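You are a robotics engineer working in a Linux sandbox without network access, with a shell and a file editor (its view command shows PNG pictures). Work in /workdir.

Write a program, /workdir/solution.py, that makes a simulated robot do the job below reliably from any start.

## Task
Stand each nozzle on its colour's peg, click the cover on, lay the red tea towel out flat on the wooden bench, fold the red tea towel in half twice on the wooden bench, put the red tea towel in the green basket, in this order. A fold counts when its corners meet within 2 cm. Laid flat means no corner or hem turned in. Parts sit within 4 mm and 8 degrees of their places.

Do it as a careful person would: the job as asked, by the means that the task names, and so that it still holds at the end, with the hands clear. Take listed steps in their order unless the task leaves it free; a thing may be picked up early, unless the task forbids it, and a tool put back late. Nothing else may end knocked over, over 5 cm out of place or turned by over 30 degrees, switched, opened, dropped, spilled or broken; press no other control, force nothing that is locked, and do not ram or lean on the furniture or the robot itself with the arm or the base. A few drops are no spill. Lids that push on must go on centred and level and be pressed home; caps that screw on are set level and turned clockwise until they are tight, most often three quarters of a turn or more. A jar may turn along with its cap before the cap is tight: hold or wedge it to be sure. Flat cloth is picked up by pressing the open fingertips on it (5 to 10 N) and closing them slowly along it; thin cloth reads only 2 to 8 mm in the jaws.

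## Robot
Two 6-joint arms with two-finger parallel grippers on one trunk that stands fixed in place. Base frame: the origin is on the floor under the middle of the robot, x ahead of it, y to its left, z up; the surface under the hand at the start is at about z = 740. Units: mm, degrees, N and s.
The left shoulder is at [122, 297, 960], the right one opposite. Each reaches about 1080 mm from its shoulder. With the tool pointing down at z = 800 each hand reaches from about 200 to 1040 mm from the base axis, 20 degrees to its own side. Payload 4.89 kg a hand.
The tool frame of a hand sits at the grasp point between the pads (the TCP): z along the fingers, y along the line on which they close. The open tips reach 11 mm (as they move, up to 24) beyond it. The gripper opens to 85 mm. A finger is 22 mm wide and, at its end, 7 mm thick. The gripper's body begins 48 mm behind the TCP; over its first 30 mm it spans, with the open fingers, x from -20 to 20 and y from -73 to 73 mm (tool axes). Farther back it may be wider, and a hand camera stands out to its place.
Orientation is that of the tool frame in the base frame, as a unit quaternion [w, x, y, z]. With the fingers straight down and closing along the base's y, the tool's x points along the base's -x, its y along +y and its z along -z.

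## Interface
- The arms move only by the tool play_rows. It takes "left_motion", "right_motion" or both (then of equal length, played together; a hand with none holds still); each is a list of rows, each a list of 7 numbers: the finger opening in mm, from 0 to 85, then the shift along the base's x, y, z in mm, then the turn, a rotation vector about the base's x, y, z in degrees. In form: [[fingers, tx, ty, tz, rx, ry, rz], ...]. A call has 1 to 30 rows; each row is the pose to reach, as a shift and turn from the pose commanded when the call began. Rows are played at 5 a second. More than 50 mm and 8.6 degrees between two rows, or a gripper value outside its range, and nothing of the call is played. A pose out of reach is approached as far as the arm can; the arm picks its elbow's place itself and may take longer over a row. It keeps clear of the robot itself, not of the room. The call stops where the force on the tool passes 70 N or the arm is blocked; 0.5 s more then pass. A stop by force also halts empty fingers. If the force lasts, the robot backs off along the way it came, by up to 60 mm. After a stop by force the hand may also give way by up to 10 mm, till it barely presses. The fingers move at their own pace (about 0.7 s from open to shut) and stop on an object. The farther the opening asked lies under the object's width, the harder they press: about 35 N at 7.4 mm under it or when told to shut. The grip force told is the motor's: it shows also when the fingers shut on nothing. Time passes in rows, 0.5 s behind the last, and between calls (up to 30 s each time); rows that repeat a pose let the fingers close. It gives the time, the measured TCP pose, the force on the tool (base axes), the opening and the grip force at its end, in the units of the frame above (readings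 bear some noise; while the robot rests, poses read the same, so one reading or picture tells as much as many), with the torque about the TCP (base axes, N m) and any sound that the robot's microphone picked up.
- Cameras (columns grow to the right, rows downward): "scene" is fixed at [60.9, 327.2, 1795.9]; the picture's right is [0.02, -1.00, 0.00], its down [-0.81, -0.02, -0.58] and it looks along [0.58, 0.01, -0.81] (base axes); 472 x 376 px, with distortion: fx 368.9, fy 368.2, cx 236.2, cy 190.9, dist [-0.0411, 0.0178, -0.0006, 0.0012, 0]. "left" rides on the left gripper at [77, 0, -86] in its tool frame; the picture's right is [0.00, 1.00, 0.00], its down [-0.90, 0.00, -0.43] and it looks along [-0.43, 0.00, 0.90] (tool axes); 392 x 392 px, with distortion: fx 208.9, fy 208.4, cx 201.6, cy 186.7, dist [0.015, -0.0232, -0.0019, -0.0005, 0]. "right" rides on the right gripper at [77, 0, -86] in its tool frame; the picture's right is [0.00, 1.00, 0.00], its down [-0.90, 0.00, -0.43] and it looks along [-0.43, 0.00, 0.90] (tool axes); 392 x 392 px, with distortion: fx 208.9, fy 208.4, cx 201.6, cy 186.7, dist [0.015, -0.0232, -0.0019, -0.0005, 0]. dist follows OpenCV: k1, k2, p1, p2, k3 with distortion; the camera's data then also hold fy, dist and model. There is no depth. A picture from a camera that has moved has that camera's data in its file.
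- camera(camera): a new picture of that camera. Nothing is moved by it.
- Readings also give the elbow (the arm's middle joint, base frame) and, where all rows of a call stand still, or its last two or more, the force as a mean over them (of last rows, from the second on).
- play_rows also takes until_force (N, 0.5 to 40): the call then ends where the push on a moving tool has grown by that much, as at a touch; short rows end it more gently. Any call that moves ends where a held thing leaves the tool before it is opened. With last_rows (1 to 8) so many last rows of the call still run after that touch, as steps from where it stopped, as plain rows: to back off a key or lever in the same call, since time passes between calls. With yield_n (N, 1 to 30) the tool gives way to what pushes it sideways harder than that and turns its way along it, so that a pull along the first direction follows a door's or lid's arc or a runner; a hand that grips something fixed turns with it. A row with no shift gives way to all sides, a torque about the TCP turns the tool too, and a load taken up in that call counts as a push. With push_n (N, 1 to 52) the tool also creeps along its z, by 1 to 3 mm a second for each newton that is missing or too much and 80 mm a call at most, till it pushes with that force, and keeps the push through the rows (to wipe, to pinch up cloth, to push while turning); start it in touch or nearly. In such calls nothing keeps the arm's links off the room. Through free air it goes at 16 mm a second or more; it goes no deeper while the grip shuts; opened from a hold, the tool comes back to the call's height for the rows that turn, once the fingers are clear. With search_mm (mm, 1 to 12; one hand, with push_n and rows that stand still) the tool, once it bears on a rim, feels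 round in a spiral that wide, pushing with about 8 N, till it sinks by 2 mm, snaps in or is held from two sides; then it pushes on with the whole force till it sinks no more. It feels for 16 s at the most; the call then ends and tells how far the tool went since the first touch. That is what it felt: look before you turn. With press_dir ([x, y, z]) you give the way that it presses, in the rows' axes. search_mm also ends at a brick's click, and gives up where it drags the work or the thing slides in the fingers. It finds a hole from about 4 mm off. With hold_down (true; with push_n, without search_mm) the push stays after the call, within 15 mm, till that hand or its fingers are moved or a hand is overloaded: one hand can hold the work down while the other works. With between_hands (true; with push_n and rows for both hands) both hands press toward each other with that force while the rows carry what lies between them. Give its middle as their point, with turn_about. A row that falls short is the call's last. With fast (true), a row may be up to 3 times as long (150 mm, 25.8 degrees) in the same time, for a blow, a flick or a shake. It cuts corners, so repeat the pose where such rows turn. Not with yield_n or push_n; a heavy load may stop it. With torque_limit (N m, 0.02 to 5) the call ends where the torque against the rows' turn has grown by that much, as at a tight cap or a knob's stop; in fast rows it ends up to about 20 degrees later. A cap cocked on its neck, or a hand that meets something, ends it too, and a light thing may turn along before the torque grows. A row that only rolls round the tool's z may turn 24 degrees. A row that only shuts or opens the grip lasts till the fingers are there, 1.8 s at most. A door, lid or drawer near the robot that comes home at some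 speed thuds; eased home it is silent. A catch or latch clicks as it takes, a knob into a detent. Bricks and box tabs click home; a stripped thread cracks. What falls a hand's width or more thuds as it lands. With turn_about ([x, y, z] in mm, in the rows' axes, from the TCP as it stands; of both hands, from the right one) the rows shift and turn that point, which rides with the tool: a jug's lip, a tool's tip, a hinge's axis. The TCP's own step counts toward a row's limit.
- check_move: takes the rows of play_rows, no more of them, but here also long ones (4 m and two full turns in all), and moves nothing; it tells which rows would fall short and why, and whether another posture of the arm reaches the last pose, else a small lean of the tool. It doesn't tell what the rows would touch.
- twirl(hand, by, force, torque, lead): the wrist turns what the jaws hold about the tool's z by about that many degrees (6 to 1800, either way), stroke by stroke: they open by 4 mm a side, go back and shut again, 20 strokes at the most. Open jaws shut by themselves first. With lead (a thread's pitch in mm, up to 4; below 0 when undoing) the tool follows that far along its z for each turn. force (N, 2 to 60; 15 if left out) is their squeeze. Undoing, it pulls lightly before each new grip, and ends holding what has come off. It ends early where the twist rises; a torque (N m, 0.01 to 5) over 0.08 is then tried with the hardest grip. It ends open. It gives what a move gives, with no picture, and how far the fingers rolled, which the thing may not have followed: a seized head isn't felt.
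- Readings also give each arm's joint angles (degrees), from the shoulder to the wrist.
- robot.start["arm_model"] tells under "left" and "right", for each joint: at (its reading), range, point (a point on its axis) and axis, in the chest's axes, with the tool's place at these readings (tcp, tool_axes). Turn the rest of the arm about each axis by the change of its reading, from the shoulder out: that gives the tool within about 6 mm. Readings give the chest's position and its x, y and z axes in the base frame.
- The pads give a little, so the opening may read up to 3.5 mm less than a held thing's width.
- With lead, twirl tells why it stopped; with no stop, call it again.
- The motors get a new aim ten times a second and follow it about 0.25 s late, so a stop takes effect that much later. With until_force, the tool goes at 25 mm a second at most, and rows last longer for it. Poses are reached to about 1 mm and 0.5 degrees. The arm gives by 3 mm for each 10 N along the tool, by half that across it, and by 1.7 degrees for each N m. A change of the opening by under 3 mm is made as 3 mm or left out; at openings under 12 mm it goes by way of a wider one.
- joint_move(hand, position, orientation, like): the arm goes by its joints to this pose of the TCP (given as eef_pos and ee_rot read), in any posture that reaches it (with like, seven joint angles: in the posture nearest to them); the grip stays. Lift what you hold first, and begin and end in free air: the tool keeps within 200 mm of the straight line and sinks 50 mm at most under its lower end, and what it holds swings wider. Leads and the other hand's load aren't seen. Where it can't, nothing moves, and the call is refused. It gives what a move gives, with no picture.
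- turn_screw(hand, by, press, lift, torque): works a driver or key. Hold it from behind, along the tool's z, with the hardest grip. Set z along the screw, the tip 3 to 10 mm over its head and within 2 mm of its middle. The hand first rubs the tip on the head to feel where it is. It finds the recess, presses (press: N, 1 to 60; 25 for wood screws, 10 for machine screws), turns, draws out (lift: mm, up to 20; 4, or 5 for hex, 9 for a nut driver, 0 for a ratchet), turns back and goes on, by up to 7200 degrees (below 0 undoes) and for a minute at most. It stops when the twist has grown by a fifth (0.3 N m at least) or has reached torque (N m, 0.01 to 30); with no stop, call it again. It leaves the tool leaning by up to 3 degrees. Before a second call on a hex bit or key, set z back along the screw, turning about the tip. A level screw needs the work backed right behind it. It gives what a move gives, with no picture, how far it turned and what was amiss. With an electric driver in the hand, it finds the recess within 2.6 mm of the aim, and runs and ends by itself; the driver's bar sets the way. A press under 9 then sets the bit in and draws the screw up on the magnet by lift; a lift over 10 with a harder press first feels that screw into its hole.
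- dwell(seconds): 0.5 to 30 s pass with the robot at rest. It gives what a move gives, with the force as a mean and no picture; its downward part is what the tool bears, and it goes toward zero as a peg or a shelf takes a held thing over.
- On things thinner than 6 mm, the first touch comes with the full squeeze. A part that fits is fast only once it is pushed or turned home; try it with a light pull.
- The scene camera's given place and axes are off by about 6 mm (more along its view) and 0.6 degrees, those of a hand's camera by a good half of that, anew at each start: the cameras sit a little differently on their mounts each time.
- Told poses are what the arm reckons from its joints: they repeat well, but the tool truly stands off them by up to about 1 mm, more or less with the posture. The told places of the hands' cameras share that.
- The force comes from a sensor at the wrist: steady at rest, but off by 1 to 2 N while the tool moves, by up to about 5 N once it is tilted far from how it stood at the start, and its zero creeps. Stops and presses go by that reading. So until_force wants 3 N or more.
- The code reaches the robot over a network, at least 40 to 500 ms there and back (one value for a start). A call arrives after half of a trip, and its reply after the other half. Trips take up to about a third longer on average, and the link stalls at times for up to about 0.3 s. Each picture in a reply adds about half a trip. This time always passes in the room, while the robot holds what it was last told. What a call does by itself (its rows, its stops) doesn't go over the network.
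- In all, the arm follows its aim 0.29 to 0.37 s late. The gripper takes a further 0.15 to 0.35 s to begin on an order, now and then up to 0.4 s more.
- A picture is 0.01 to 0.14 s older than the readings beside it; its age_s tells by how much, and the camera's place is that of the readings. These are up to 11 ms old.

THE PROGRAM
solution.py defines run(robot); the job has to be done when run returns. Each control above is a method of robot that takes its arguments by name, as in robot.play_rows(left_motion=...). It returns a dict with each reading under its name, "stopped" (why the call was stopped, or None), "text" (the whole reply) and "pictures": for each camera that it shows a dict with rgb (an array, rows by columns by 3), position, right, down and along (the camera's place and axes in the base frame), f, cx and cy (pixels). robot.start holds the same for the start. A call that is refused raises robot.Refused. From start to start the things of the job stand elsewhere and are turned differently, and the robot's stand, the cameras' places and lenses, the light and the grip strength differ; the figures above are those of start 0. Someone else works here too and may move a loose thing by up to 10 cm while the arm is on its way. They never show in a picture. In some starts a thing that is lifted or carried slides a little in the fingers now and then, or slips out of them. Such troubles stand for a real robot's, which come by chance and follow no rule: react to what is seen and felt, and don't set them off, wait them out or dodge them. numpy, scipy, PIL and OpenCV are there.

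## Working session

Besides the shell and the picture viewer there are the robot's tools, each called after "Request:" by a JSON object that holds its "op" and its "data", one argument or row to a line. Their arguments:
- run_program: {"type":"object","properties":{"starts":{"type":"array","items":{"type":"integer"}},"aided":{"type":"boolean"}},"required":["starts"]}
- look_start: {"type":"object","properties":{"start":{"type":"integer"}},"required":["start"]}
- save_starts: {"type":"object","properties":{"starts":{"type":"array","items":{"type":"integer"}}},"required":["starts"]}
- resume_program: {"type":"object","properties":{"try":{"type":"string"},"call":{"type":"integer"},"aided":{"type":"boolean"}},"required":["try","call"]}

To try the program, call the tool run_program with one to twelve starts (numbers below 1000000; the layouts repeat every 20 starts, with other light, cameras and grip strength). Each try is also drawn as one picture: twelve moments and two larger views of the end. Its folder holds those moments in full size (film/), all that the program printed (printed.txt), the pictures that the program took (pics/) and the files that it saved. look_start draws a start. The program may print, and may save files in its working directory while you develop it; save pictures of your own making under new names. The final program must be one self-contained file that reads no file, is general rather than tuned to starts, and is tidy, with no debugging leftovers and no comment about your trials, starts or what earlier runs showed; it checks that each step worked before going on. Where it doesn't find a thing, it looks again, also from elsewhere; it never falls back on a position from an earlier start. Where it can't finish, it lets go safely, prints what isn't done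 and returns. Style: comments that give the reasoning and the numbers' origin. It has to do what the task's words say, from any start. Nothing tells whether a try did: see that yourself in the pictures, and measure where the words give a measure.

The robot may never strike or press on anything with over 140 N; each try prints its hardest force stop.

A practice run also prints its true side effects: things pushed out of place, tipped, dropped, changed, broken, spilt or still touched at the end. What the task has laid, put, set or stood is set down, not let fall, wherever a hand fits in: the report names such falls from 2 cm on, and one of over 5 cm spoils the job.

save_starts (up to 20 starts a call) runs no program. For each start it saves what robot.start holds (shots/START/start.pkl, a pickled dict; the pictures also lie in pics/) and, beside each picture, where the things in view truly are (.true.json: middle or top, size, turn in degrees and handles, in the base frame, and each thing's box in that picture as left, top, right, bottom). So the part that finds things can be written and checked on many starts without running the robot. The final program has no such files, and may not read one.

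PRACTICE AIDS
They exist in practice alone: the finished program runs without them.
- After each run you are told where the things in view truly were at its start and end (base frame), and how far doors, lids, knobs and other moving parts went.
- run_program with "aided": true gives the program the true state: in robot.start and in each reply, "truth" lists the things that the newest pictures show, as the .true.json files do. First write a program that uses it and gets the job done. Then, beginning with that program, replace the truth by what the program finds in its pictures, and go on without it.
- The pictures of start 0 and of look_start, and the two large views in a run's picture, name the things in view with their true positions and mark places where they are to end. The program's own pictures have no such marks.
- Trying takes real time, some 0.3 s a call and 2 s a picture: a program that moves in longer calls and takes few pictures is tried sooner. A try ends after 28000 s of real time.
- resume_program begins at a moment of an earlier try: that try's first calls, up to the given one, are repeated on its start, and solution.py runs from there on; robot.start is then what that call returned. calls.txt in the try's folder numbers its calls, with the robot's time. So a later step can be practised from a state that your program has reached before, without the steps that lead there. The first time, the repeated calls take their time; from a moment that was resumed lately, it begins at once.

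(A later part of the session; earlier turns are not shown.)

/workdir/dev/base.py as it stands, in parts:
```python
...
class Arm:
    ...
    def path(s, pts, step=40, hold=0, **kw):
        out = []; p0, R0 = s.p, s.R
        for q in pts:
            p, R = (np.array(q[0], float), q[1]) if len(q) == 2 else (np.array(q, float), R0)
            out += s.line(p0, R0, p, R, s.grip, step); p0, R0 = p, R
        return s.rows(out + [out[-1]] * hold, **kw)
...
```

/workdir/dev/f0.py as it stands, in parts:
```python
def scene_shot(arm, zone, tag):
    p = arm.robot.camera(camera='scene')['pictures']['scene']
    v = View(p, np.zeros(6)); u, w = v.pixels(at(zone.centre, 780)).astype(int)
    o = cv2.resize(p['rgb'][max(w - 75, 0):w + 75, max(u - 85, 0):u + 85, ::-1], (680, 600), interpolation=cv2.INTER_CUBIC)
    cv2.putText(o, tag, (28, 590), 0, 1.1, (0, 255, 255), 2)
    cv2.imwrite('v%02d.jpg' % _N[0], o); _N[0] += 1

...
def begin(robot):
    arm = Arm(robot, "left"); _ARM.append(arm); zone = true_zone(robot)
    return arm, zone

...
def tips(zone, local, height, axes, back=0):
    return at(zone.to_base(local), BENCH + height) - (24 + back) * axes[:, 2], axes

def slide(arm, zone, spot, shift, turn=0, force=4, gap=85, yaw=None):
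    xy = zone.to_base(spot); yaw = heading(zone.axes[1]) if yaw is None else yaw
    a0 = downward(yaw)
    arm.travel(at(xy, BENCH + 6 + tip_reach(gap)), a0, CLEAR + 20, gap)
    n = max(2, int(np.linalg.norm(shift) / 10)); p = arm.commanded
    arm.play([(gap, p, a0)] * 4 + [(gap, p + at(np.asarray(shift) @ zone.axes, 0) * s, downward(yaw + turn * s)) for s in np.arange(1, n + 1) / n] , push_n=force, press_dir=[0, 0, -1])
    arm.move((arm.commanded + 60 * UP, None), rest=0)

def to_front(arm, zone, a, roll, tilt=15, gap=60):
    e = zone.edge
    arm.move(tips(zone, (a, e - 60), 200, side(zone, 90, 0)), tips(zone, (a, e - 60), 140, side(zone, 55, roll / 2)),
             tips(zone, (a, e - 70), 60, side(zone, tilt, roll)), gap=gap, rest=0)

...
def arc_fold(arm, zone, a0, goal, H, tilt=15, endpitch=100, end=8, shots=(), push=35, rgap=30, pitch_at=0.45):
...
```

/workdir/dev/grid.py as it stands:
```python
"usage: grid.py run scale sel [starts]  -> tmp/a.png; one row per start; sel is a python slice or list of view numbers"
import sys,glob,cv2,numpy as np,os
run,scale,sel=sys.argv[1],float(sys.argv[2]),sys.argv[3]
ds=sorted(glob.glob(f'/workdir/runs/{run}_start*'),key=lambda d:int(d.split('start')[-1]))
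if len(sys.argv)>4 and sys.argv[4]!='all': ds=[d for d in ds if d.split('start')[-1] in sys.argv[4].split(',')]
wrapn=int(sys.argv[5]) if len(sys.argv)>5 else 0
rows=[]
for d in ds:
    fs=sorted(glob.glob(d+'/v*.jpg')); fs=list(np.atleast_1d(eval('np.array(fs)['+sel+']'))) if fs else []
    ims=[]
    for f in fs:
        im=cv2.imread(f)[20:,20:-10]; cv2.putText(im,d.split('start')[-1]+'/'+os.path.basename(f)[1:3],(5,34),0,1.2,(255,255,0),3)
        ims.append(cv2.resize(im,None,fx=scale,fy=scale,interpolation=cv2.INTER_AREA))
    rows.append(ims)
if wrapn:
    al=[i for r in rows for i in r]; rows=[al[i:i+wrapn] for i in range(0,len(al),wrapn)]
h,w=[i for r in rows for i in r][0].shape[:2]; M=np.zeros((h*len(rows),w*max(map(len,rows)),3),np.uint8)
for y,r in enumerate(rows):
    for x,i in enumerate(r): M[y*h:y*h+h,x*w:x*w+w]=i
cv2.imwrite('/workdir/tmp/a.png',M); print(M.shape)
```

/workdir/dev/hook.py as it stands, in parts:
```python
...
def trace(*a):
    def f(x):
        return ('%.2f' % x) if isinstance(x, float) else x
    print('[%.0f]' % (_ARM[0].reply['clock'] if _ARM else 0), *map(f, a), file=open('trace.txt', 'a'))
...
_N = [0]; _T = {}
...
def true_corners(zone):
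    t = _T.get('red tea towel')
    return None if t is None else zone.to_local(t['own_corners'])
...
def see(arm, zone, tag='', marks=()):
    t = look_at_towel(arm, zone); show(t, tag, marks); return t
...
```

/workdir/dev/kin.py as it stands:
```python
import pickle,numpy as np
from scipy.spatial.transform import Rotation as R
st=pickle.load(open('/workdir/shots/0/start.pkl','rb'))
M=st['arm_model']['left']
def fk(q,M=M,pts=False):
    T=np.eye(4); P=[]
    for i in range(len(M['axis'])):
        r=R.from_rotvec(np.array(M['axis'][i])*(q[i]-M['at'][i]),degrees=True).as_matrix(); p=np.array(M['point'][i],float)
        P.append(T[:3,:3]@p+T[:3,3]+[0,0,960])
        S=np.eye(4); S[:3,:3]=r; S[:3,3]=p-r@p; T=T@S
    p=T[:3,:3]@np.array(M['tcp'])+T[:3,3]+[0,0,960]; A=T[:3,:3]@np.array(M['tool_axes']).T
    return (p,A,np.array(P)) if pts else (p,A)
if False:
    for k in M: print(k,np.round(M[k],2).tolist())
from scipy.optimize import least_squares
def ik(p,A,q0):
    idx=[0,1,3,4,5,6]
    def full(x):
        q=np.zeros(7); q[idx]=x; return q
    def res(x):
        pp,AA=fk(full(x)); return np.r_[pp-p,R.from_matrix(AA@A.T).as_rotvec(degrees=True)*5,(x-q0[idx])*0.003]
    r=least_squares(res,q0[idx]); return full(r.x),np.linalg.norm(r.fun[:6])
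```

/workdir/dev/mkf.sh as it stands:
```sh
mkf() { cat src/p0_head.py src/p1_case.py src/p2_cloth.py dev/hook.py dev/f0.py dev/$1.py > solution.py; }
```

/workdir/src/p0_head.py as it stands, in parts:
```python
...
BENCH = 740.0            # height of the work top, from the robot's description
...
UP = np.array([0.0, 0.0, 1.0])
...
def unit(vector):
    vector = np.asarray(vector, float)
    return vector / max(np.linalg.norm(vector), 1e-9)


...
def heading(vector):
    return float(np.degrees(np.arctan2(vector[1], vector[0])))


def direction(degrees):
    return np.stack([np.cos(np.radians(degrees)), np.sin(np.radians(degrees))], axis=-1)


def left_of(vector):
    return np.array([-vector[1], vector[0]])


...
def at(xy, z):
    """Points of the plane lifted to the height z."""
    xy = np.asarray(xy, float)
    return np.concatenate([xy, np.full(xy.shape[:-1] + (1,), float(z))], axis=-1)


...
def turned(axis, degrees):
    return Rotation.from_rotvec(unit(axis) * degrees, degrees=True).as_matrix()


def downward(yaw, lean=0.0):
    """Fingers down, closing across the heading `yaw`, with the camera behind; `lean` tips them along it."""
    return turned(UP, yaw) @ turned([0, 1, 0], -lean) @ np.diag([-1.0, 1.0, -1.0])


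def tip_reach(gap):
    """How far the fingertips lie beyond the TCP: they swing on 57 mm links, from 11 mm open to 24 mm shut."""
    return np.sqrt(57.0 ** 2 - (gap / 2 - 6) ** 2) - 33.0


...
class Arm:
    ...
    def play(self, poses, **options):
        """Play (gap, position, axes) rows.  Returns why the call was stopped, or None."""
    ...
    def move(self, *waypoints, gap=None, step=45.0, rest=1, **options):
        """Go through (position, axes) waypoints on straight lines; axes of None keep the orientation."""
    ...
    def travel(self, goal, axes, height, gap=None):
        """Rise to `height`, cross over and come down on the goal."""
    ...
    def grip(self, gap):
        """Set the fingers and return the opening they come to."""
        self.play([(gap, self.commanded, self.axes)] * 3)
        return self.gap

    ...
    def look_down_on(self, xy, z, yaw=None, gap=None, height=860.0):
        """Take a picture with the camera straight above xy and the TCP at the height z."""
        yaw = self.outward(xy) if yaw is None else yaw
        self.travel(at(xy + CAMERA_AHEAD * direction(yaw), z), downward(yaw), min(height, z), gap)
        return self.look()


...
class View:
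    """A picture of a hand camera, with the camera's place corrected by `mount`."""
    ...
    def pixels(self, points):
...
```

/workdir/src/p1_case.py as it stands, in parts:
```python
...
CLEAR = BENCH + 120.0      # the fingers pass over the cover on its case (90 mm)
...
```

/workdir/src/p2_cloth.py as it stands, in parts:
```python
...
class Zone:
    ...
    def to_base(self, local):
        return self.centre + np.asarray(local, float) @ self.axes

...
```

Request:
{"op": "resume_program", "data": {
  "try": "023_start6",
  "call": 93,
  "aided": true
}}

```text
start 6: the program ran to its end; ended at 384 s after 24 calls; force stops 0; side effects: none; picture: runs/024_start6/film.png
truly, at the start (base frame, mm): red piping nozzle middle [477.0, 197.0, 766.0], turned -135.0 degrees; orange piping nozzle middle [368.0, 222.0, 766.0], turned -135.0 degrees; yellow piping nozzle middle [544.0, 130.0, 766.0], turned -135.0 degrees; green piping nozzle middle [410.0, 264.0, 766.0], turned -135.0 degrees; blue piping nozzle middle [502.0, 88.0, 766.0], turned -135.0 degrees; purple piping nozzle middle [435.0, 155.0, 766.0], turned -135.0 degrees; case cover middle [504.0, 334.0, 784.0], turned -135.0 degrees; red tea towel middle [741.0, 460.0, 759.0], its own corners [[838.0, 461.0, 741.0], [822.0, 387.0, 741.0], [622.0, 502.0, 741.0], [749.0, 606.0, 741.0]], 26% lying open; wooden bench top [890.0, 327.0, 740.0], turned -135.0 degrees; towel basket top [938.0, 671.0, 744.0], turned -139.0 degrees; nozzle case middle [614.0, 224.0, 765.0], turned -135.0 degrees; nozzle tray middle [511.0, 231.0, 746.0], turned -135.0 degrees; nozzle leaflet middle [866.0, -12.0, 873.0], turned -133.0 degrees
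truly, at the end (base frame, mm): red piping nozzle middle [480.0, 195.0, 766.0], turned -135.0 degrees; orange piping nozzle middle [370.0, 219.0, 766.0], turned -135.0 degrees; yellow piping nozzle middle [547.0, 128.0, 766.0], turned -135.0 degrees; green piping nozzle middle [412.0, 262.0, 766.0], turned -135.0 degrees; blue piping nozzle middle [505.0, 85.0, 766.0], turned -135.0 degrees; purple piping nozzle middle [437.0, 152.0, 766.0], turned -135.0 degrees; case cover middle [506.0, 332.0, 784.0], turned -135.0 degrees; red tea towel middle [717.0, 411.0, 742.0], its own corners [[513.0, 520.0, 744.0], [511.0, 504.0, 741.0], [825.0, 208.0, 744.0], [818.0, 214.0, 741.0]], 50% lying open; wooden bench top [890.0, 327.0, 740.0], turned -135.0 degrees; towel basket top [938.0, 671.0, 744.0], turned -139.0 degrees; nozzle leaflet middle [866.0, -12.0, 873.0], turned -133.0 degrees; nozzle case middle [617.0, 223.0, 765.0], turned -135.0 degrees; nozzle tray middle [513.0, 229.0, 746.0], turned -135.0 degrees
```

```bash
cd /workdir; cat runs/024_start6/trace.txt; python3 dev/grid.py 024 0.7 1: all 5
```

```text
[307] TOWEL  [[157, 180], [-136, 174], [-132, -259], [160, -252]] [6, 1, -2, -3] 0.98 7.00 1.01
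[322] edge grasp None 1.60 [ 0.2 -3.3  3.8] [-57.8, 53.2, 0.0, 97.7, 110.8, 19.3, 137.8]
[328] turned None 1.60 [ 2.2 -4.4  0.6] [-68.6, 37.3, 0.0, 142.8, 124.0, 27.9, -58.8]
[339] TOWEL turned [[138, 48], [-109, 159], [-166, -255], [-166, -248]] [5, 1, -27, 16] 0.57 28.00 0.57
[355] edge grasp None 8.00 [-2.7  0.4  1. ] [-65.9, 41.1, 0.0, 135.3, 123.4, 25.8, -55.6]
[363] hang None 2.80 [-35.9, -0.6, 0.0, 79.4, 78.7, 90.3, 9.5]
[375] laid None 3.20
[384] TOWEL laid [[-92, -243], [-105, -233], [-92, 198], [-93, 189]] [4, 1, 4, 1] 0.50 16.00 0.50
(406, 1365, 3)
```

View /workdir/tmp/a.png

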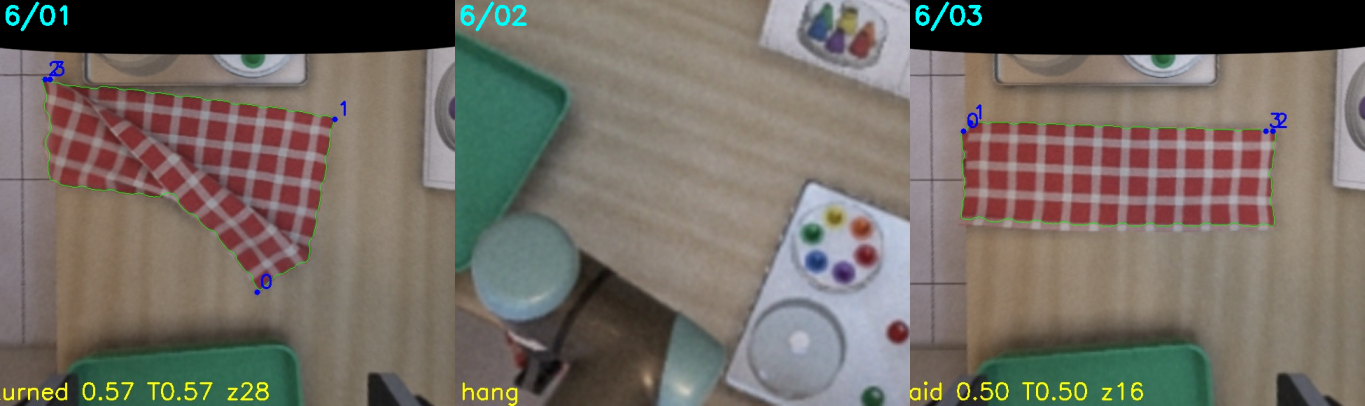

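```bash
cd /workdir; cat > dev/f9.py <<'E'
def run(robot):
    arm, zone = begin(robot)
    t = see(arm, zone); c = true_corners(zone)
    front = (c[0] + c[1]) / 2; far = (c[2] + c[3]) / 2; u = unit(far - front); n = -left_of(u)
    mid = front + 72 * n
    slide(arm, zone, mid + 70 * u, [-10 - mid[0], zone.edge - 22 - mid[1]], turn=heading(u) - 90)
    t = see(arm, zone, 'slid'); c = true_corners(zone)
    front = (c[0] + c[1]) / 2; far = (c[2] + c[3]) / 2
    arc_fold(arm, zone, front[0] + 72, far + [72, -18], 170, shots=(), endpitch=100, pitch_at=0.4, rgap=24, end=10)
    t = see(arm, zone, 'fold2')
E
source dev/mkf.sh; mkf f9
```

```text
(no output)
```

Request:
{"op": "resume_program", "data": {
  "try": "024_start6",
  "call": 117,
  "aided": true
}}

```text
start 6: the program ran to its end; ended at 435 s after 17 calls; force stops 0; side effects: none; picture: runs/025_start6/film.png
truly, at the start (base frame, mm): red piping nozzle middle [477.0, 197.0, 766.0], turned -135.0 degrees; orange piping nozzle middle [368.0, 222.0, 766.0], turned -135.0 degrees; yellow piping nozzle middle [544.0, 130.0, 766.0], turned -135.0 degrees; green piping nozzle middle [410.0, 264.0, 766.0], turned -135.0 degrees; blue piping nozzle middle [502.0, 88.0, 766.0], turned -135.0 degrees; purple piping nozzle middle [435.0, 155.0, 766.0], turned -135.0 degrees; case cover middle [504.0, 334.0, 784.0], turned -135.0 degrees; red tea towel middle [741.0, 460.0, 759.0], its own corners [[838.0, 461.0, 741.0], [822.0, 387.0, 741.0], [622.0, 502.0, 741.0], [749.0, 606.0, 741.0]], 26% lying open; wooden bench top [890.0, 327.0, 740.0], turned -135.0 degrees; towel basket top [938.0, 671.0, 744.0], turned -139.0 degrees; nozzle case middle [614.0, 224.0, 765.0], turned -135.0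 degrees; nozzle tray middle [511.0, 231.0, 746.0], turned -135.0 degrees; nozzle leaflet middle [866.0, -12.0, 873.0], turned -133.0 degrees
truly, at the end (base frame, mm): red piping nozzle middle [480.0, 195.0, 766.0], turned -135.0 degrees; orange piping nozzle middle [370.0, 219.0, 766.0], turned -135.0 degrees; yellow piping nozzle middle [547.0, 128.0, 766.0], turned -135.0 degrees; green piping nozzle middle [412.0, 262.0, 766.0], turned -135.0 degrees; blue piping nozzle middle [505.0, 85.0, 766.0], turned -135.0 degrees; purple piping nozzle middle [437.0, 152.0, 766.0], turned -135.0 degrees; case cover middle [506.0, 332.0, 784.0], turned -135.0 degrees; red tea towel middle [796.0, 339.0, 744.0], its own corners [[825.0, 213.0, 748.0], [817.0, 208.0, 742.0], [816.0, 219.0, 741.0], [809.0, 225.0, 741.0]], 26% lying open; wooden bench top [890.0, 327.0, 740.0], turned -135.0 degrees; towel basket top [938.0, 671.0, 744.0], turned -139.0 degrees; nozzle leaflet middle [866.0, -12.0, 873.0], turned -133.0 degrees; nozzle case middle [617.0, 223.0, 765.0], turned -135.0 degrees; nozzle tray middle [513.0, 229.0, 746.0], turned -135.0 degrees
```

```bash
cd /workdir; cat runs/025_start6/trace.txt; python3 dev/grid.py 025 0.7 1: all 5
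```

```text
[386] TOWEL  [[-92, -243], [-105, -233], [-92, 198], [-93, 189]] [4, 1, 4, 1] 0.50 16.00 0.50
[398] TOWEL slid [[-75, -261], [-88, -252], [-91, 178], [-91, 170]] [-2, 1, 5, 1] 0.51 16.00 0.49
[418] edge grasp None 3.20 [ 0.4 -3.1  5.4] [-61.9, 44.4, 0.0, 122.5, 119.5, 22.3, -49.5]
[426] arc None 2.80 [-1.   1.   2.6] [2.1, 59.2, 0.0, 53.5, 105.4, 97.1, 47.6]
[434] TOWEL fold2 [[-89, 195], [-98, 193], [-91, 184], [-91, 175]] [8, 2, 1, 1] 0.26 26.00 0.27
(406, 1365, 3)
```

View /workdir/tmp/a.png

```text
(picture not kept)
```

```bash
cd /workdir; cat > tmp/reach.py <<'E'
import pickle,json,glob,numpy as np
A=np.array([.7071,.7071]);B=np.array([.7071,-.7071])
def load(s):
    T={}
    for f in glob.glob(f'/workdir/shots/{s}/pics/*.true.json'):
        j=json.load(open(f)); j=j if isinstance(j,list) else j[[k for k in j if isinstance(j[k],list)][0]]
        T.update({t['name']:t for t in j})
    return T
if __name__=='__main__':
  for s in range(20):
    T=load(s); c=np.array(T['wooden bench']['top'][:2]); bk=T.get('towel basket')
    if not bk: print(s,list(T)); continue
    p=np.array(bk['top'][:2]); y=np.radians(bk['yaw']); L=np.array([-np.sin(y),np.cos(y)]); L*=np.sign(L@B); base=np.array([60,420])
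    rad=(p-base)/np.linalg.norm(p-base)
    print(s,'ab',int((p-c)@A),int((p-c)@B),'long axis from b toward a %.0f'%np.degrees(np.arctan2(L@A,L@B)),'from radial %.0f'%np.degrees(np.arccos(L@rad)),'r',[int(np.linalg.norm(p+k*L-base)) for k in(-90,0,100)])
  print(bk,T.get('green basket'))
E
python3 tmp/reach.py; python3 - <<'E'
import cv2,numpy as np,glob,pickle
d=pickle.load(open('/workdir/runs/025_start6/v03.pkl','rb')); a=d['picture']['rgb'][:,:,::-1]
b=cv2.imread(glob.glob('/workdir/shots/1/pics/*scene.png')[0])[110:200,60:200]
c=cv2.imread(glob.glob('/workdir/shots/11/pics/*scene.png')[0])[190:310,140:320]
cv2.imwrite('/workdir/tmp/a.png',np.hstack([a,cv2.resize(b,(610,392),interpolation=cv2.INTER_CUBIC),cv2.resize(c,(588,392),interpolation=cv2.INTER_CUBIC)]))
E
```

```text
0 ab 307 -181 long axis from b toward a -27 from radial 87 r [953, 953, 962]
1 ab 321 -181 long axis from b toward a -12 from radial 68 r [986, 1017, 1058]
2 ab 246 -211 long axis from b toward a -10 from radial 79 r [918, 932, 957]
3 ab 368 -167 long axis from b toward a -4 from radial 65 r [979, 1013, 1058]
4 ab 365 -185 long axis from b toward a 8 from radial 54 r [952, 1002, 1063]
5 ab 273 -183 long axis from b toward a 2 from radial 51 r [882, 937, 1003]
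6 ab 277 -209 long axis from b toward a -4 from radial 65 r [878, 913, 959]
7 ab 356 -169 long axis from b toward a 10 from radial 51 r [947, 1001, 1067]
8 ab 287 -217 long axis from b toward a 8 from radial 54 r [868, 918, 981]
9 ab 330 -193 long axis from b toward a 24 from radial 38 r [897, 967, 1048]
10 ab 345 -171 long axis from b toward a -17 from radial 78 r [976, 991, 1016]
11 ab 244 -183 long axis from b toward a 24 from radial 35 r [936, 1009, 1092]
12 ab 318 -167 long axis from b toward a 12 from radial 48 r [912, 970, 1039]
13 ab 311 -196 long axis from b toward a -4 from radial 70 r [990, 1016, 1054]
14 ['red piping nozzle', 'orange piping nozzle', 'yellow piping nozzle', 'green piping nozzle', 'blue piping nozzle', 'purple piping nozzle', 'case cover', 'red tea towel', 'wooden bench', 'nozzle leaflet', 'nozzle case', 'nozzle tray']
15 ab 282 -184 long axis from b toward a -5 from radial 65 r [895, 929, 976]
16 ab 263 -195 long axis from b toward a 16 from radial 47 r [935, 994, 1065]
17 ab 309 -217 long axis from b toward a 2 from radial 60 r [896, 937, 990]
18 ab 306 -187 long axis from b toward a -24 from radial 85 r [945, 949, 963]
19 ab 231 -217 long axis from b toward a 6 from radial 49 r [865, 922, 991]
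{'name': 'towel basket', 'top': [970.0, 573.0, 744.0], 'size': [208.0, 278.0], 'yaw': -129.0} None
```

View /workdir/tmp/a.png

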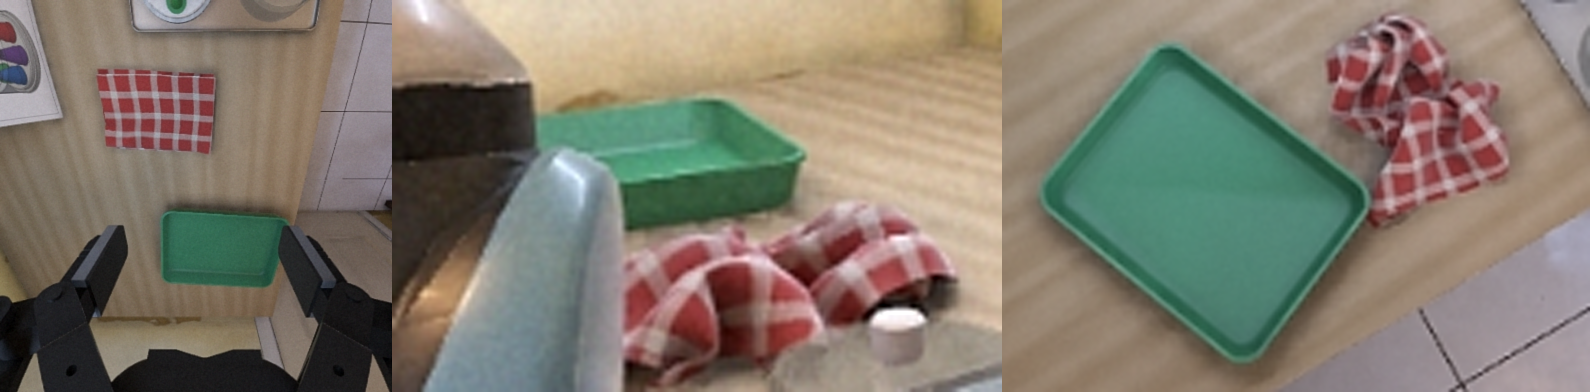

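```bash
cd /workdir; cat >> dev/kin.py <<'E'
def margin(p,A):
    "mm of reach to spare for the left arm (analytic, elbow-up, joint 5 > 0)"
    w=p-241.9*A[:,2]-np.array([60,420,960.]); r=np.hypot(w[0],w[1]); h=np.arctan2(w[1],w[0])+np.arcsin(min(1,127/r))
    e=np.array([np.cos(h),np.sin(h),0]); n=np.array([-e[1],e[0],0])
    j5=np.cross(A[:,2],n); j5/=np.linalg.norm(j5); w1=w-100*j5
    return 832-np.hypot(w1@e,w1[2])
E
cat > tmp/k.py <<'E'
import sys; sys.path.insert(0,'/workdir/dev'); sys.path.insert(0,'/workdir/tmp')
from kin import *
from reach import load
U=np.array([0,0,1.]);B=np.array([.7071,-.7071])
rot=lambda ax,d:R.from_rotvec(np.array(ax,float)*d,degrees=True).as_matrix()
down=lambda yaw,lean=0:rot(U,yaw)@rot([0,1,0],-lean)@np.diag([-1.,1,-1])
q=np.array([0,53.7,0,2,61.8,83,44]); print(margin(*fk(q)), margin(*fk(np.array([-20,60,0,2,100,40,0.]))))
for s in (0,1,3,4,7,10,11,13,16):
    bk=load(s)['towel basket']; p=np.array(bk['top'][:2]); y=np.radians(bk['yaw']); L=np.array([-np.sin(y),np.cos(y)]); L*=np.sign(L@B); h=np.degrees(np.arctan2(L[1],L[0]))
    o=[]
    for skew in (0,20,35,50):
        o.append((skew,[int(margin(np.r_[p+k*L,740+z]-24*down(h+skew,90-pt)[:,2],down(h+skew,90-pt))) for k,z,pts in ((100,215,(10,25,40)),(-90,25,(35,50))) for pt in pts]))
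    print(s,o)
E
python3 tmp/k.py
```

```text
14.311248085465195 13.924597961563336
0 [(0, [-70, -40, -36, -60, -41]), (20, [62, 60, 41, 26, 23]), (35, [79, 102, 85, 77, 64]), (50, [115, 133, 116, 111, 97])]
1 [(0, [-40, -39, -56, -5, -9]), (20, [-9, 12, -1, 56, 43]), (35, [27, 42, 26, 87, 72]), (50, [53, 61, 42, 109, 91])]
3 [(0, [-39, -31, -48, 11, 5]), (20, [-3, 18, 3, 70, 56]), (35, [32, 46, 29, 99, 83]), (50, [56, 63, 43, 119, 101])]
4 [(0, [-30, -7, -22, 76, 63]), (20, [18, 34, 18, 120, 105]), (35, [46, 55, 36, 142, 125]), (50, [55, 61, 41, 154, 135])]
7 [(0, [-28, -4, -19, 89, 76]), (20, [21, 35, 18, 130, 114]), (35, [46, 54, 34, 150, 132]), (50, [51, 57, 36, 159, 140])]
10 [(0, [-43, -40, -50, -39, -31]), (20, [12, 33, 16, 38, 28]), (35, [46, 67, 51, 77, 63]), (50, [81, 93, 75, 105, 89])]
11 [(0, [-16, 0, -14, 136, 121]), (20, [20, 28, 8, 163, 145]), (35, [25, 31, 11, 170, 151]), (50, [10, 18, 0, 163, 146])]
13 [(0, [-38, -44, -60, -19, -21]), (20, [-10, 12, -2, 46, 33]), (35, [26, 42, 26, 79, 64]), (50, [55, 64, 45, 102, 85])]
16 [(0, [-16, 6, -8, 113, 99]), (20, [31, 43, 26, 150, 134]), (35, [51, 58, 37, 167, 149]), (50, [50, 56, 36, 172, 153])]
```

```bash
cd /workdir; cat >> dev/f0.py <<'E'

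def slide2(arm, zone, spot, goal, yaw, turn=0, force=4, gap=85):
    xy = zone.to_base(spot); a0 = downward(yaw); shift = np.asarray(goal, float) - spot
    arm.travel(at(xy, BENCH + 12 + tip_reach(gap)), a0, CLEAR + 20, gap)
    arm.play([(gap, arm.commanded - 8 * UP, a0)] * 4, push_n=force, press_dir=[0, 0, -1])
    n = min(26, max(2, int(np.linalg.norm(shift) / 10), int(np.ceil(abs(turn) / 7)))); p = arm.commanded
    st = arm.play([(gap, p, a0)] * 2 + [(gap, p + at(shift @ zone.axes, 0) * s, downward(yaw + turn * s)) for s in np.arange(1, n + 1) / n] , push_n=force, press_dir=[0, 0, -1])
    trace('slide', st, arm.force, arm.position[2] - tip_reach(gap) - BENCH)
    arm.move((arm.commanded + 60 * UP, None), rest=0)

def rect(t):
    (cx, cy), (w, h), ang = cv2.minAreaRect(t.outline.astype(np.float32))
    u = direction(ang if w > h else ang + 90); u = u * np.sign(u[1])
    return np.array([cx, cy]), u, max(w, h), min(w, h)

def skewed(L, pitch, skew):
    """jaws in the plane of cloth that runs along the heading L; camera on the near side"""
    return turned(at(left_of(direction(L)), 0), pitch) @ turned(UP, skew) @ turned(at(direction(L + 90), 0), -90) @ downward(L + 90)

def to_basket(arm, zone, a, skew=35, hang=200, pitch=30):
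    bk = _T['towel basket']; p = np.array(bk['top'][:2]); L = left_of(direction(bk['yaw'])); L *= np.sign(L @ zone.axes[1]); h = heading(L)
    e = zone.edge; hb = heading(zone.axes[1]); ax = skewed(hb, 20, skew)
    to_front(arm, zone, a, 0, 30)
    st = arm.move(tips(zone, (a, e - 60), 0, ax), tips(zone, (a, e - 11), 0, ax), step=20)
    arm.play([(g, arm.commanded, ax) for g in (45, 30, 20, 10, 0, 0, 0)])
    trace('grasp', st, arm.gap, arm.force, arm.reply['left_joint angles'])
    T = lambda xy, z, ax: (at(xy, BENCH + z) - 24 * ax[:, 2], ax)
    up = skewed(hb, 50, skew); over = skewed(h, pitch, skew); end = skewed(h, 60, skew)
    st = arm.move(tips(zone, (a, e + 10), 50, up), tips(zone, (a, e + 130), 200, up), tips(zone, (a, e + 160), hang + 75, up), T(p + 90 * L, hang + 70, over), T(p + 105 * L, hang + 25, over), step=25, rest=5)
    trace('over', st, arm.gap, arm.position - T(p + 105 * L, hang + 25, over)[0], arm.reply['left_joint angles']); scene_shot(arm, zone, 'over')
    st = arm.move(T(p + 90 * L, hang - 5, over), T(p + 50 * L, hang - 35, over), T(p - 70 * L, 55, end), T(p - 88 * L, 22, end), step=15)
    trace('down', st, arm.gap, arm.force, arm.reply['left_joint angles'])
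    arm.grip(24)
    arm.move((arm.commanded - 50 * end[:, 2], end), (arm.commanded - 50 * end[:, 2] + 120 * UP, end), step=15, rest=0)
    v = arm.look_down_on(p - 100 * zone.axes[0], BENCH + 200, heading(zone.axes[0]), gap=85, height=BENCH + 200)
    cv2.imwrite('v%02d.jpg' % _N[0], cv2.resize(v.rgb[:346, :, ::-1], (680, 600))); _N[0] += 1
    w = _T['red tea towel']; trace('BASKET', np.array(w['own_corners']) - [*p, 740], w['lies_open'], w['top_z'])
E
cat > dev/f10.py <<'E'
def run(robot):
    arm, zone = begin(robot)
    t = see(arm, zone); m, u, L, W = rect(t)
    slide2(arm, zone, m, [0, zone.edge + 130], heading(-left_of(u) @ zone.axes), turn=-180 + heading(u) - 90)
    t = see(arm, zone, 'spun'); m, u, L, W = rect(t)
    slide2(arm, zone, m, [0, zone.edge - 24 + L / 2], heading(-left_of(u) @ zone.axes), turn=heading(u) - 90)
    t = see(arm, zone, 'slid'); m, u, L, W = rect(t)
    to_basket(arm, zone, m[0])
E
source dev/mkf.sh; mkf f10
```

```text
(no output)
```

Request:
{"op": "resume_program", "data": {
  "try": "025_start6",
  "call": 134,
  "aided": true
}}

```text
start 6: the program ran to its end; ended at 501 s after 25 calls; force stops 0; side effects: none; picture: runs/026_start6/film.png
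truly, at the start (base frame, mm): red piping nozzle middle [477.0, 197.0, 766.0], turned -135.0 degrees; orange piping nozzle middle [368.0, 222.0, 766.0], turned -135.0 degrees; yellow piping nozzle middle [544.0, 130.0, 766.0], turned -135.0 degrees; green piping nozzle middle [410.0, 264.0, 766.0], turned -135.0 degrees; blue piping nozzle middle [502.0, 88.0, 766.0], turned -135.0 degrees; purple piping nozzle middle [435.0, 155.0, 766.0], turned -135.0 degrees; case cover middle [504.0, 334.0, 784.0], turned -135.0 degrees; red tea towel middle [741.0, 460.0, 759.0], its own corners [[838.0, 461.0, 741.0], [822.0, 387.0, 741.0], [622.0, 502.0, 741.0], [749.0, 606.0, 741.0]], 26% lying open; wooden bench top [890.0, 327.0, 740.0], turned -135.0 degrees; towel basket top [938.0, 671.0, 744.0], turned -139.0 degrees; nozzle case middle [614.0, 224.0, 765.0], turned -135.0 degrees; nozzle tray middle [511.0, 231.0, 746.0], turned -135.0 degrees; nozzle leaflet middle [866.0, -12.0, 873.0], turned -133.0 degrees
truly, at the end (base frame, mm): red piping nozzle middle [480.0, 195.0, 766.0], turned -135.0 degrees; orange piping nozzle middle [370.0, 219.0, 766.0], turned -135.0 degrees; yellow piping nozzle middle [547.0, 128.0, 766.0], turned -135.0 degrees; green piping nozzle middle [412.0, 262.0, 766.0], turned -135.0 degrees; blue piping nozzle middle [505.0, 85.0, 766.0], turned -135.0 degrees; purple piping nozzle middle [437.0, 152.0, 766.0], turned -135.0 degrees; case cover middle [506.0, 332.0, 784.0], turned -135.0 degrees; red tea towel middle [866.0, 614.0, 755.0], its own corners [[924.0, 787.0, 745.0], [890.0, 689.0, 746.0], [710.0, 598.0, 743.0], [717.0, 602.0, 741.0]], 37% lying open; wooden bench top [890.0, 327.0, 740.0], turned -135.0 degrees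; towel basket top [929.0, 679.0, 744.0], turned -138.0 degrees; green basket middle [929.0, 679.0, 760.0], turned -138.0 degrees; nozzle leaflet middle [866.0, -12.0, 873.0], turned -133.0 degrees; nozzle case middle [617.0, 223.0, 765.0], turned -135.0 degrees; nozzle tray middle [513.0, 229.0, 746.0], turned -135.0 degrees
```

```bash
cd /workdir; cat runs/026_start6/trace.txt; python3 dev/grid.py 026 0.6 1: all 5
```

```text
[436] TOWEL  [[-89, 195], [-98, 193], [-91, 184], [-91, 175]] [8, 2, 1, 1] 0.26 26.00 0.27
[448] slide None [ 0.7 -0.8  3.2] 3.52
[456] TOWEL spun [[59, -213], [68, -212], [61, -202], [63, -194]] [8, 2, 1, 1] 0.26 23.00 0.27
[462] slide None [ 1.3 -1.6  4.1] 3.62
[467] TOWEL slid [[65, -249], [73, -247], [67, -238], [68, -230]] [7, 2, 1, 1] 0.26 23.00 0.27
[478] grasp None 3.20 [ 2.5 -4.3 15.7] [-61.6, 71.5, 0.0, 132.8, 254.9, 25.1, 41.9]
[487] over None 2.40 [-0.   0.3  0.1] [-27.3, 55.5, 0.0, 67.7, 184.1, 56.4, 54.5]
[493] down None 2.40 [ 1.8 -2.2  4.5] [-36.2, 57.8, 0.0, 81.9, 180.0, 69.0, 22.3]
[501] BASKET [[ -14.  116.    5.]
 [ -48.   18.    6.]
 [-228.  -73.    3.]
 [-221.  -69.    1.]] 0.37 787.00
(348, 1560, 3)
```

View /workdir/tmp/a.png

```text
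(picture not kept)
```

```bash
cd /workdir; python3 - <<'E'
s=open('dev/f0.py').read()
s=s.replace("tips(zone, (a, e - 11), 0, ax), step=20)","tips(zone, (a, e - 12), 4, ax), step=20)")
s=s.replace("""    v = View(p, np.zeros(6)); u, w = v.pixels(at(zone.centre, 780)).astype(int)""","""    v = View(p, np.zeros(6)); u, w = v.pixels(at(zone.to_base([170 if tag in ('over', 'down') else 0, 0]), 780)).astype(int)""")
s=s.replace("""    p = arm.robot.camera(camera='scene')['pictures']['scene']""","""    rep = arm.robot.camera(camera='scene'); p = rep['pictures']['scene']; T = {t['name']: t for t in rep.get('truth', [])}
    if tag in ('over', 'down'): trace(tag, T.get('towel basket', {}).get('top'), T.get('red tea towel', {}).get('own_corners'))""")
s=s.replace("""    arm.grip(24)
    arm.move((arm.commanded - 50""","""    scene_shot(arm, zone, 'down'); arm.grip(24)
    arm.move((arm.commanded - 50""")
open('dev/f0.py','w').write(s)
E
cat > dev/f10.py <<'E'
def run(robot):
    arm, zone = begin(robot)
    t = see(arm, zone); m, u, L, W = rect(t)
    slide2(arm, zone, m, [0, zone.edge - 32 + L / 2], heading(-left_of(u) @ zone.axes), turn=heading(u) - 90)
    t = see(arm, zone, 'slid'); m, u, L, W = rect(t); trace(m, L, W)
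    to_basket(arm, zone, m[0])
E
source dev/mkf.sh; mkf f10
```

```text
(no output)
```

Request:
{"op": "resume_program", "data": {
  "try": "025_start6",
  "call": 134,
  "aided": true
}}

```text
start 6: the program ran to its end; ended at 492 s after 20 calls; force stops 0; side effects: none; picture: runs/027_start6/film.png
truly, at the start (base frame, mm): red piping nozzle middle [477.0, 197.0, 766.0], turned -135.0 degrees; orange piping nozzle middle [368.0, 222.0, 766.0], turned -135.0 degrees; yellow piping nozzle middle [544.0, 130.0, 766.0], turned -135.0 degrees; green piping nozzle middle [410.0, 264.0, 766.0], turned -135.0 degrees; blue piping nozzle middle [502.0, 88.0, 766.0], turned -135.0 degrees; purple piping nozzle middle [435.0, 155.0, 766.0], turned -135.0 degrees; case cover middle [504.0, 334.0, 784.0], turned -135.0 degrees; red tea towel middle [741.0, 460.0, 759.0], its own corners [[838.0, 461.0, 741.0], [822.0, 387.0, 741.0], [622.0, 502.0, 741.0], [749.0, 606.0, 741.0]], 26% lying open; wooden bench top [890.0, 327.0, 740.0], turned -135.0 degrees; towel basket top [938.0, 671.0, 744.0], turned -139.0 degrees; nozzle case middle [614.0, 224.0, 765.0], turned -135.0 degrees; nozzle tray middle [511.0, 231.0, 746.0], turned -135.0 degrees; nozzle leaflet middle [866.0, -12.0, 873.0], turned -133.0 degrees
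truly, at the end (base frame, mm): red piping nozzle middle [480.0, 195.0, 766.0], turned -135.0 degrees; orange piping nozzle middle [370.0, 219.0, 766.0], turned -135.0 degrees; yellow piping nozzle middle [547.0, 128.0, 766.0], turned -135.0 degrees; green piping nozzle middle [412.0, 262.0, 766.0], turned -135.0 degrees; blue piping nozzle middle [505.0, 85.0, 766.0], turned -135.0 degrees; purple piping nozzle middle [437.0, 152.0, 766.0], turned -135.0 degrees; case cover middle [506.0, 332.0, 784.0], turned -135.0 degrees; red tea towel middle [927.0, 678.0, 748.0], its own corners [[949.0, 549.0, 752.0], [949.0, 548.0, 748.0], [935.0, 556.0, 745.0], [941.0, 604.0, 745.0]], 26% lying open; wooden bench top [890.0, 327.0, 740.0], turned -135.0 degrees; towel basket top [930.0, 677.0, 744.0], turned -139.0 degrees; green basket middle [930.0, 677.0, 760.0], turned -139.0 degrees; nozzle leaflet middle [866.0, -12.0, 873.0], turned -133.0 degrees; nozzle case middle [617.0, 223.0, 765.0], turned -135.0 degrees; nozzle tray middle [513.0, 229.0, 746.0], turned -135.0 degrees
```

```bash
cd /workdir; cat runs/027_start6/trace.txt; python3 dev/grid.py 027 0.6 1: all 5
```

```text
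[436] TOWEL  [[-89, 195], [-98, 193], [-91, 184], [-91, 175]] [8, 2, 1, 1] 0.26 26.00 0.27
[447] slide None [ 0.8 -1.3  4.1] 3.62
[451] TOWEL slid [[-62, -43], [-70, -44], [-64, -54], [-65, -62]] [7, 2, 1, 1] 0.26 25.00 0.27
[451] [   0.1 -158.2] 225.13 152.79
[467] grasp None 4.40 [ 2.6 -4.3  6.1] [-61.5, 70.7, 0.0, 133.5, 253.8, 25.6, 40.8]
[476] over None 4.00 [ 0.7  0.3 -0.4] [-27.2, 55.6, 0.0, 67.6, 183.9, 56.5, 54.5]
[476] over [938.0, 671.0, 744.0] [[982.0, 513.0, 781.0], [973.0, 529.0, 769.0], [961.0, 556.0, 770.0], [975.0, 579.0, 772.0]]
[482] down None 4.00 [ 2.1 -2.1  5.1] [-36.3, 57.7, 0.0, 81.9, 179.9, 68.5, 21.9]
[482] down [938.0, 671.0, 744.0] [[955.0, 543.0, 753.0], [956.0, 543.0, 749.0], [941.0, 551.0, 745.0], [948.0, 599.0, 745.0]]
[491] BASKET [[  11. -122.   12.]
 [  11. -123.    8.]
 [  -3. -115.    5.]
 [   3.  -67.    5.]] 0.26 764.00
(348, 1560, 3)
```

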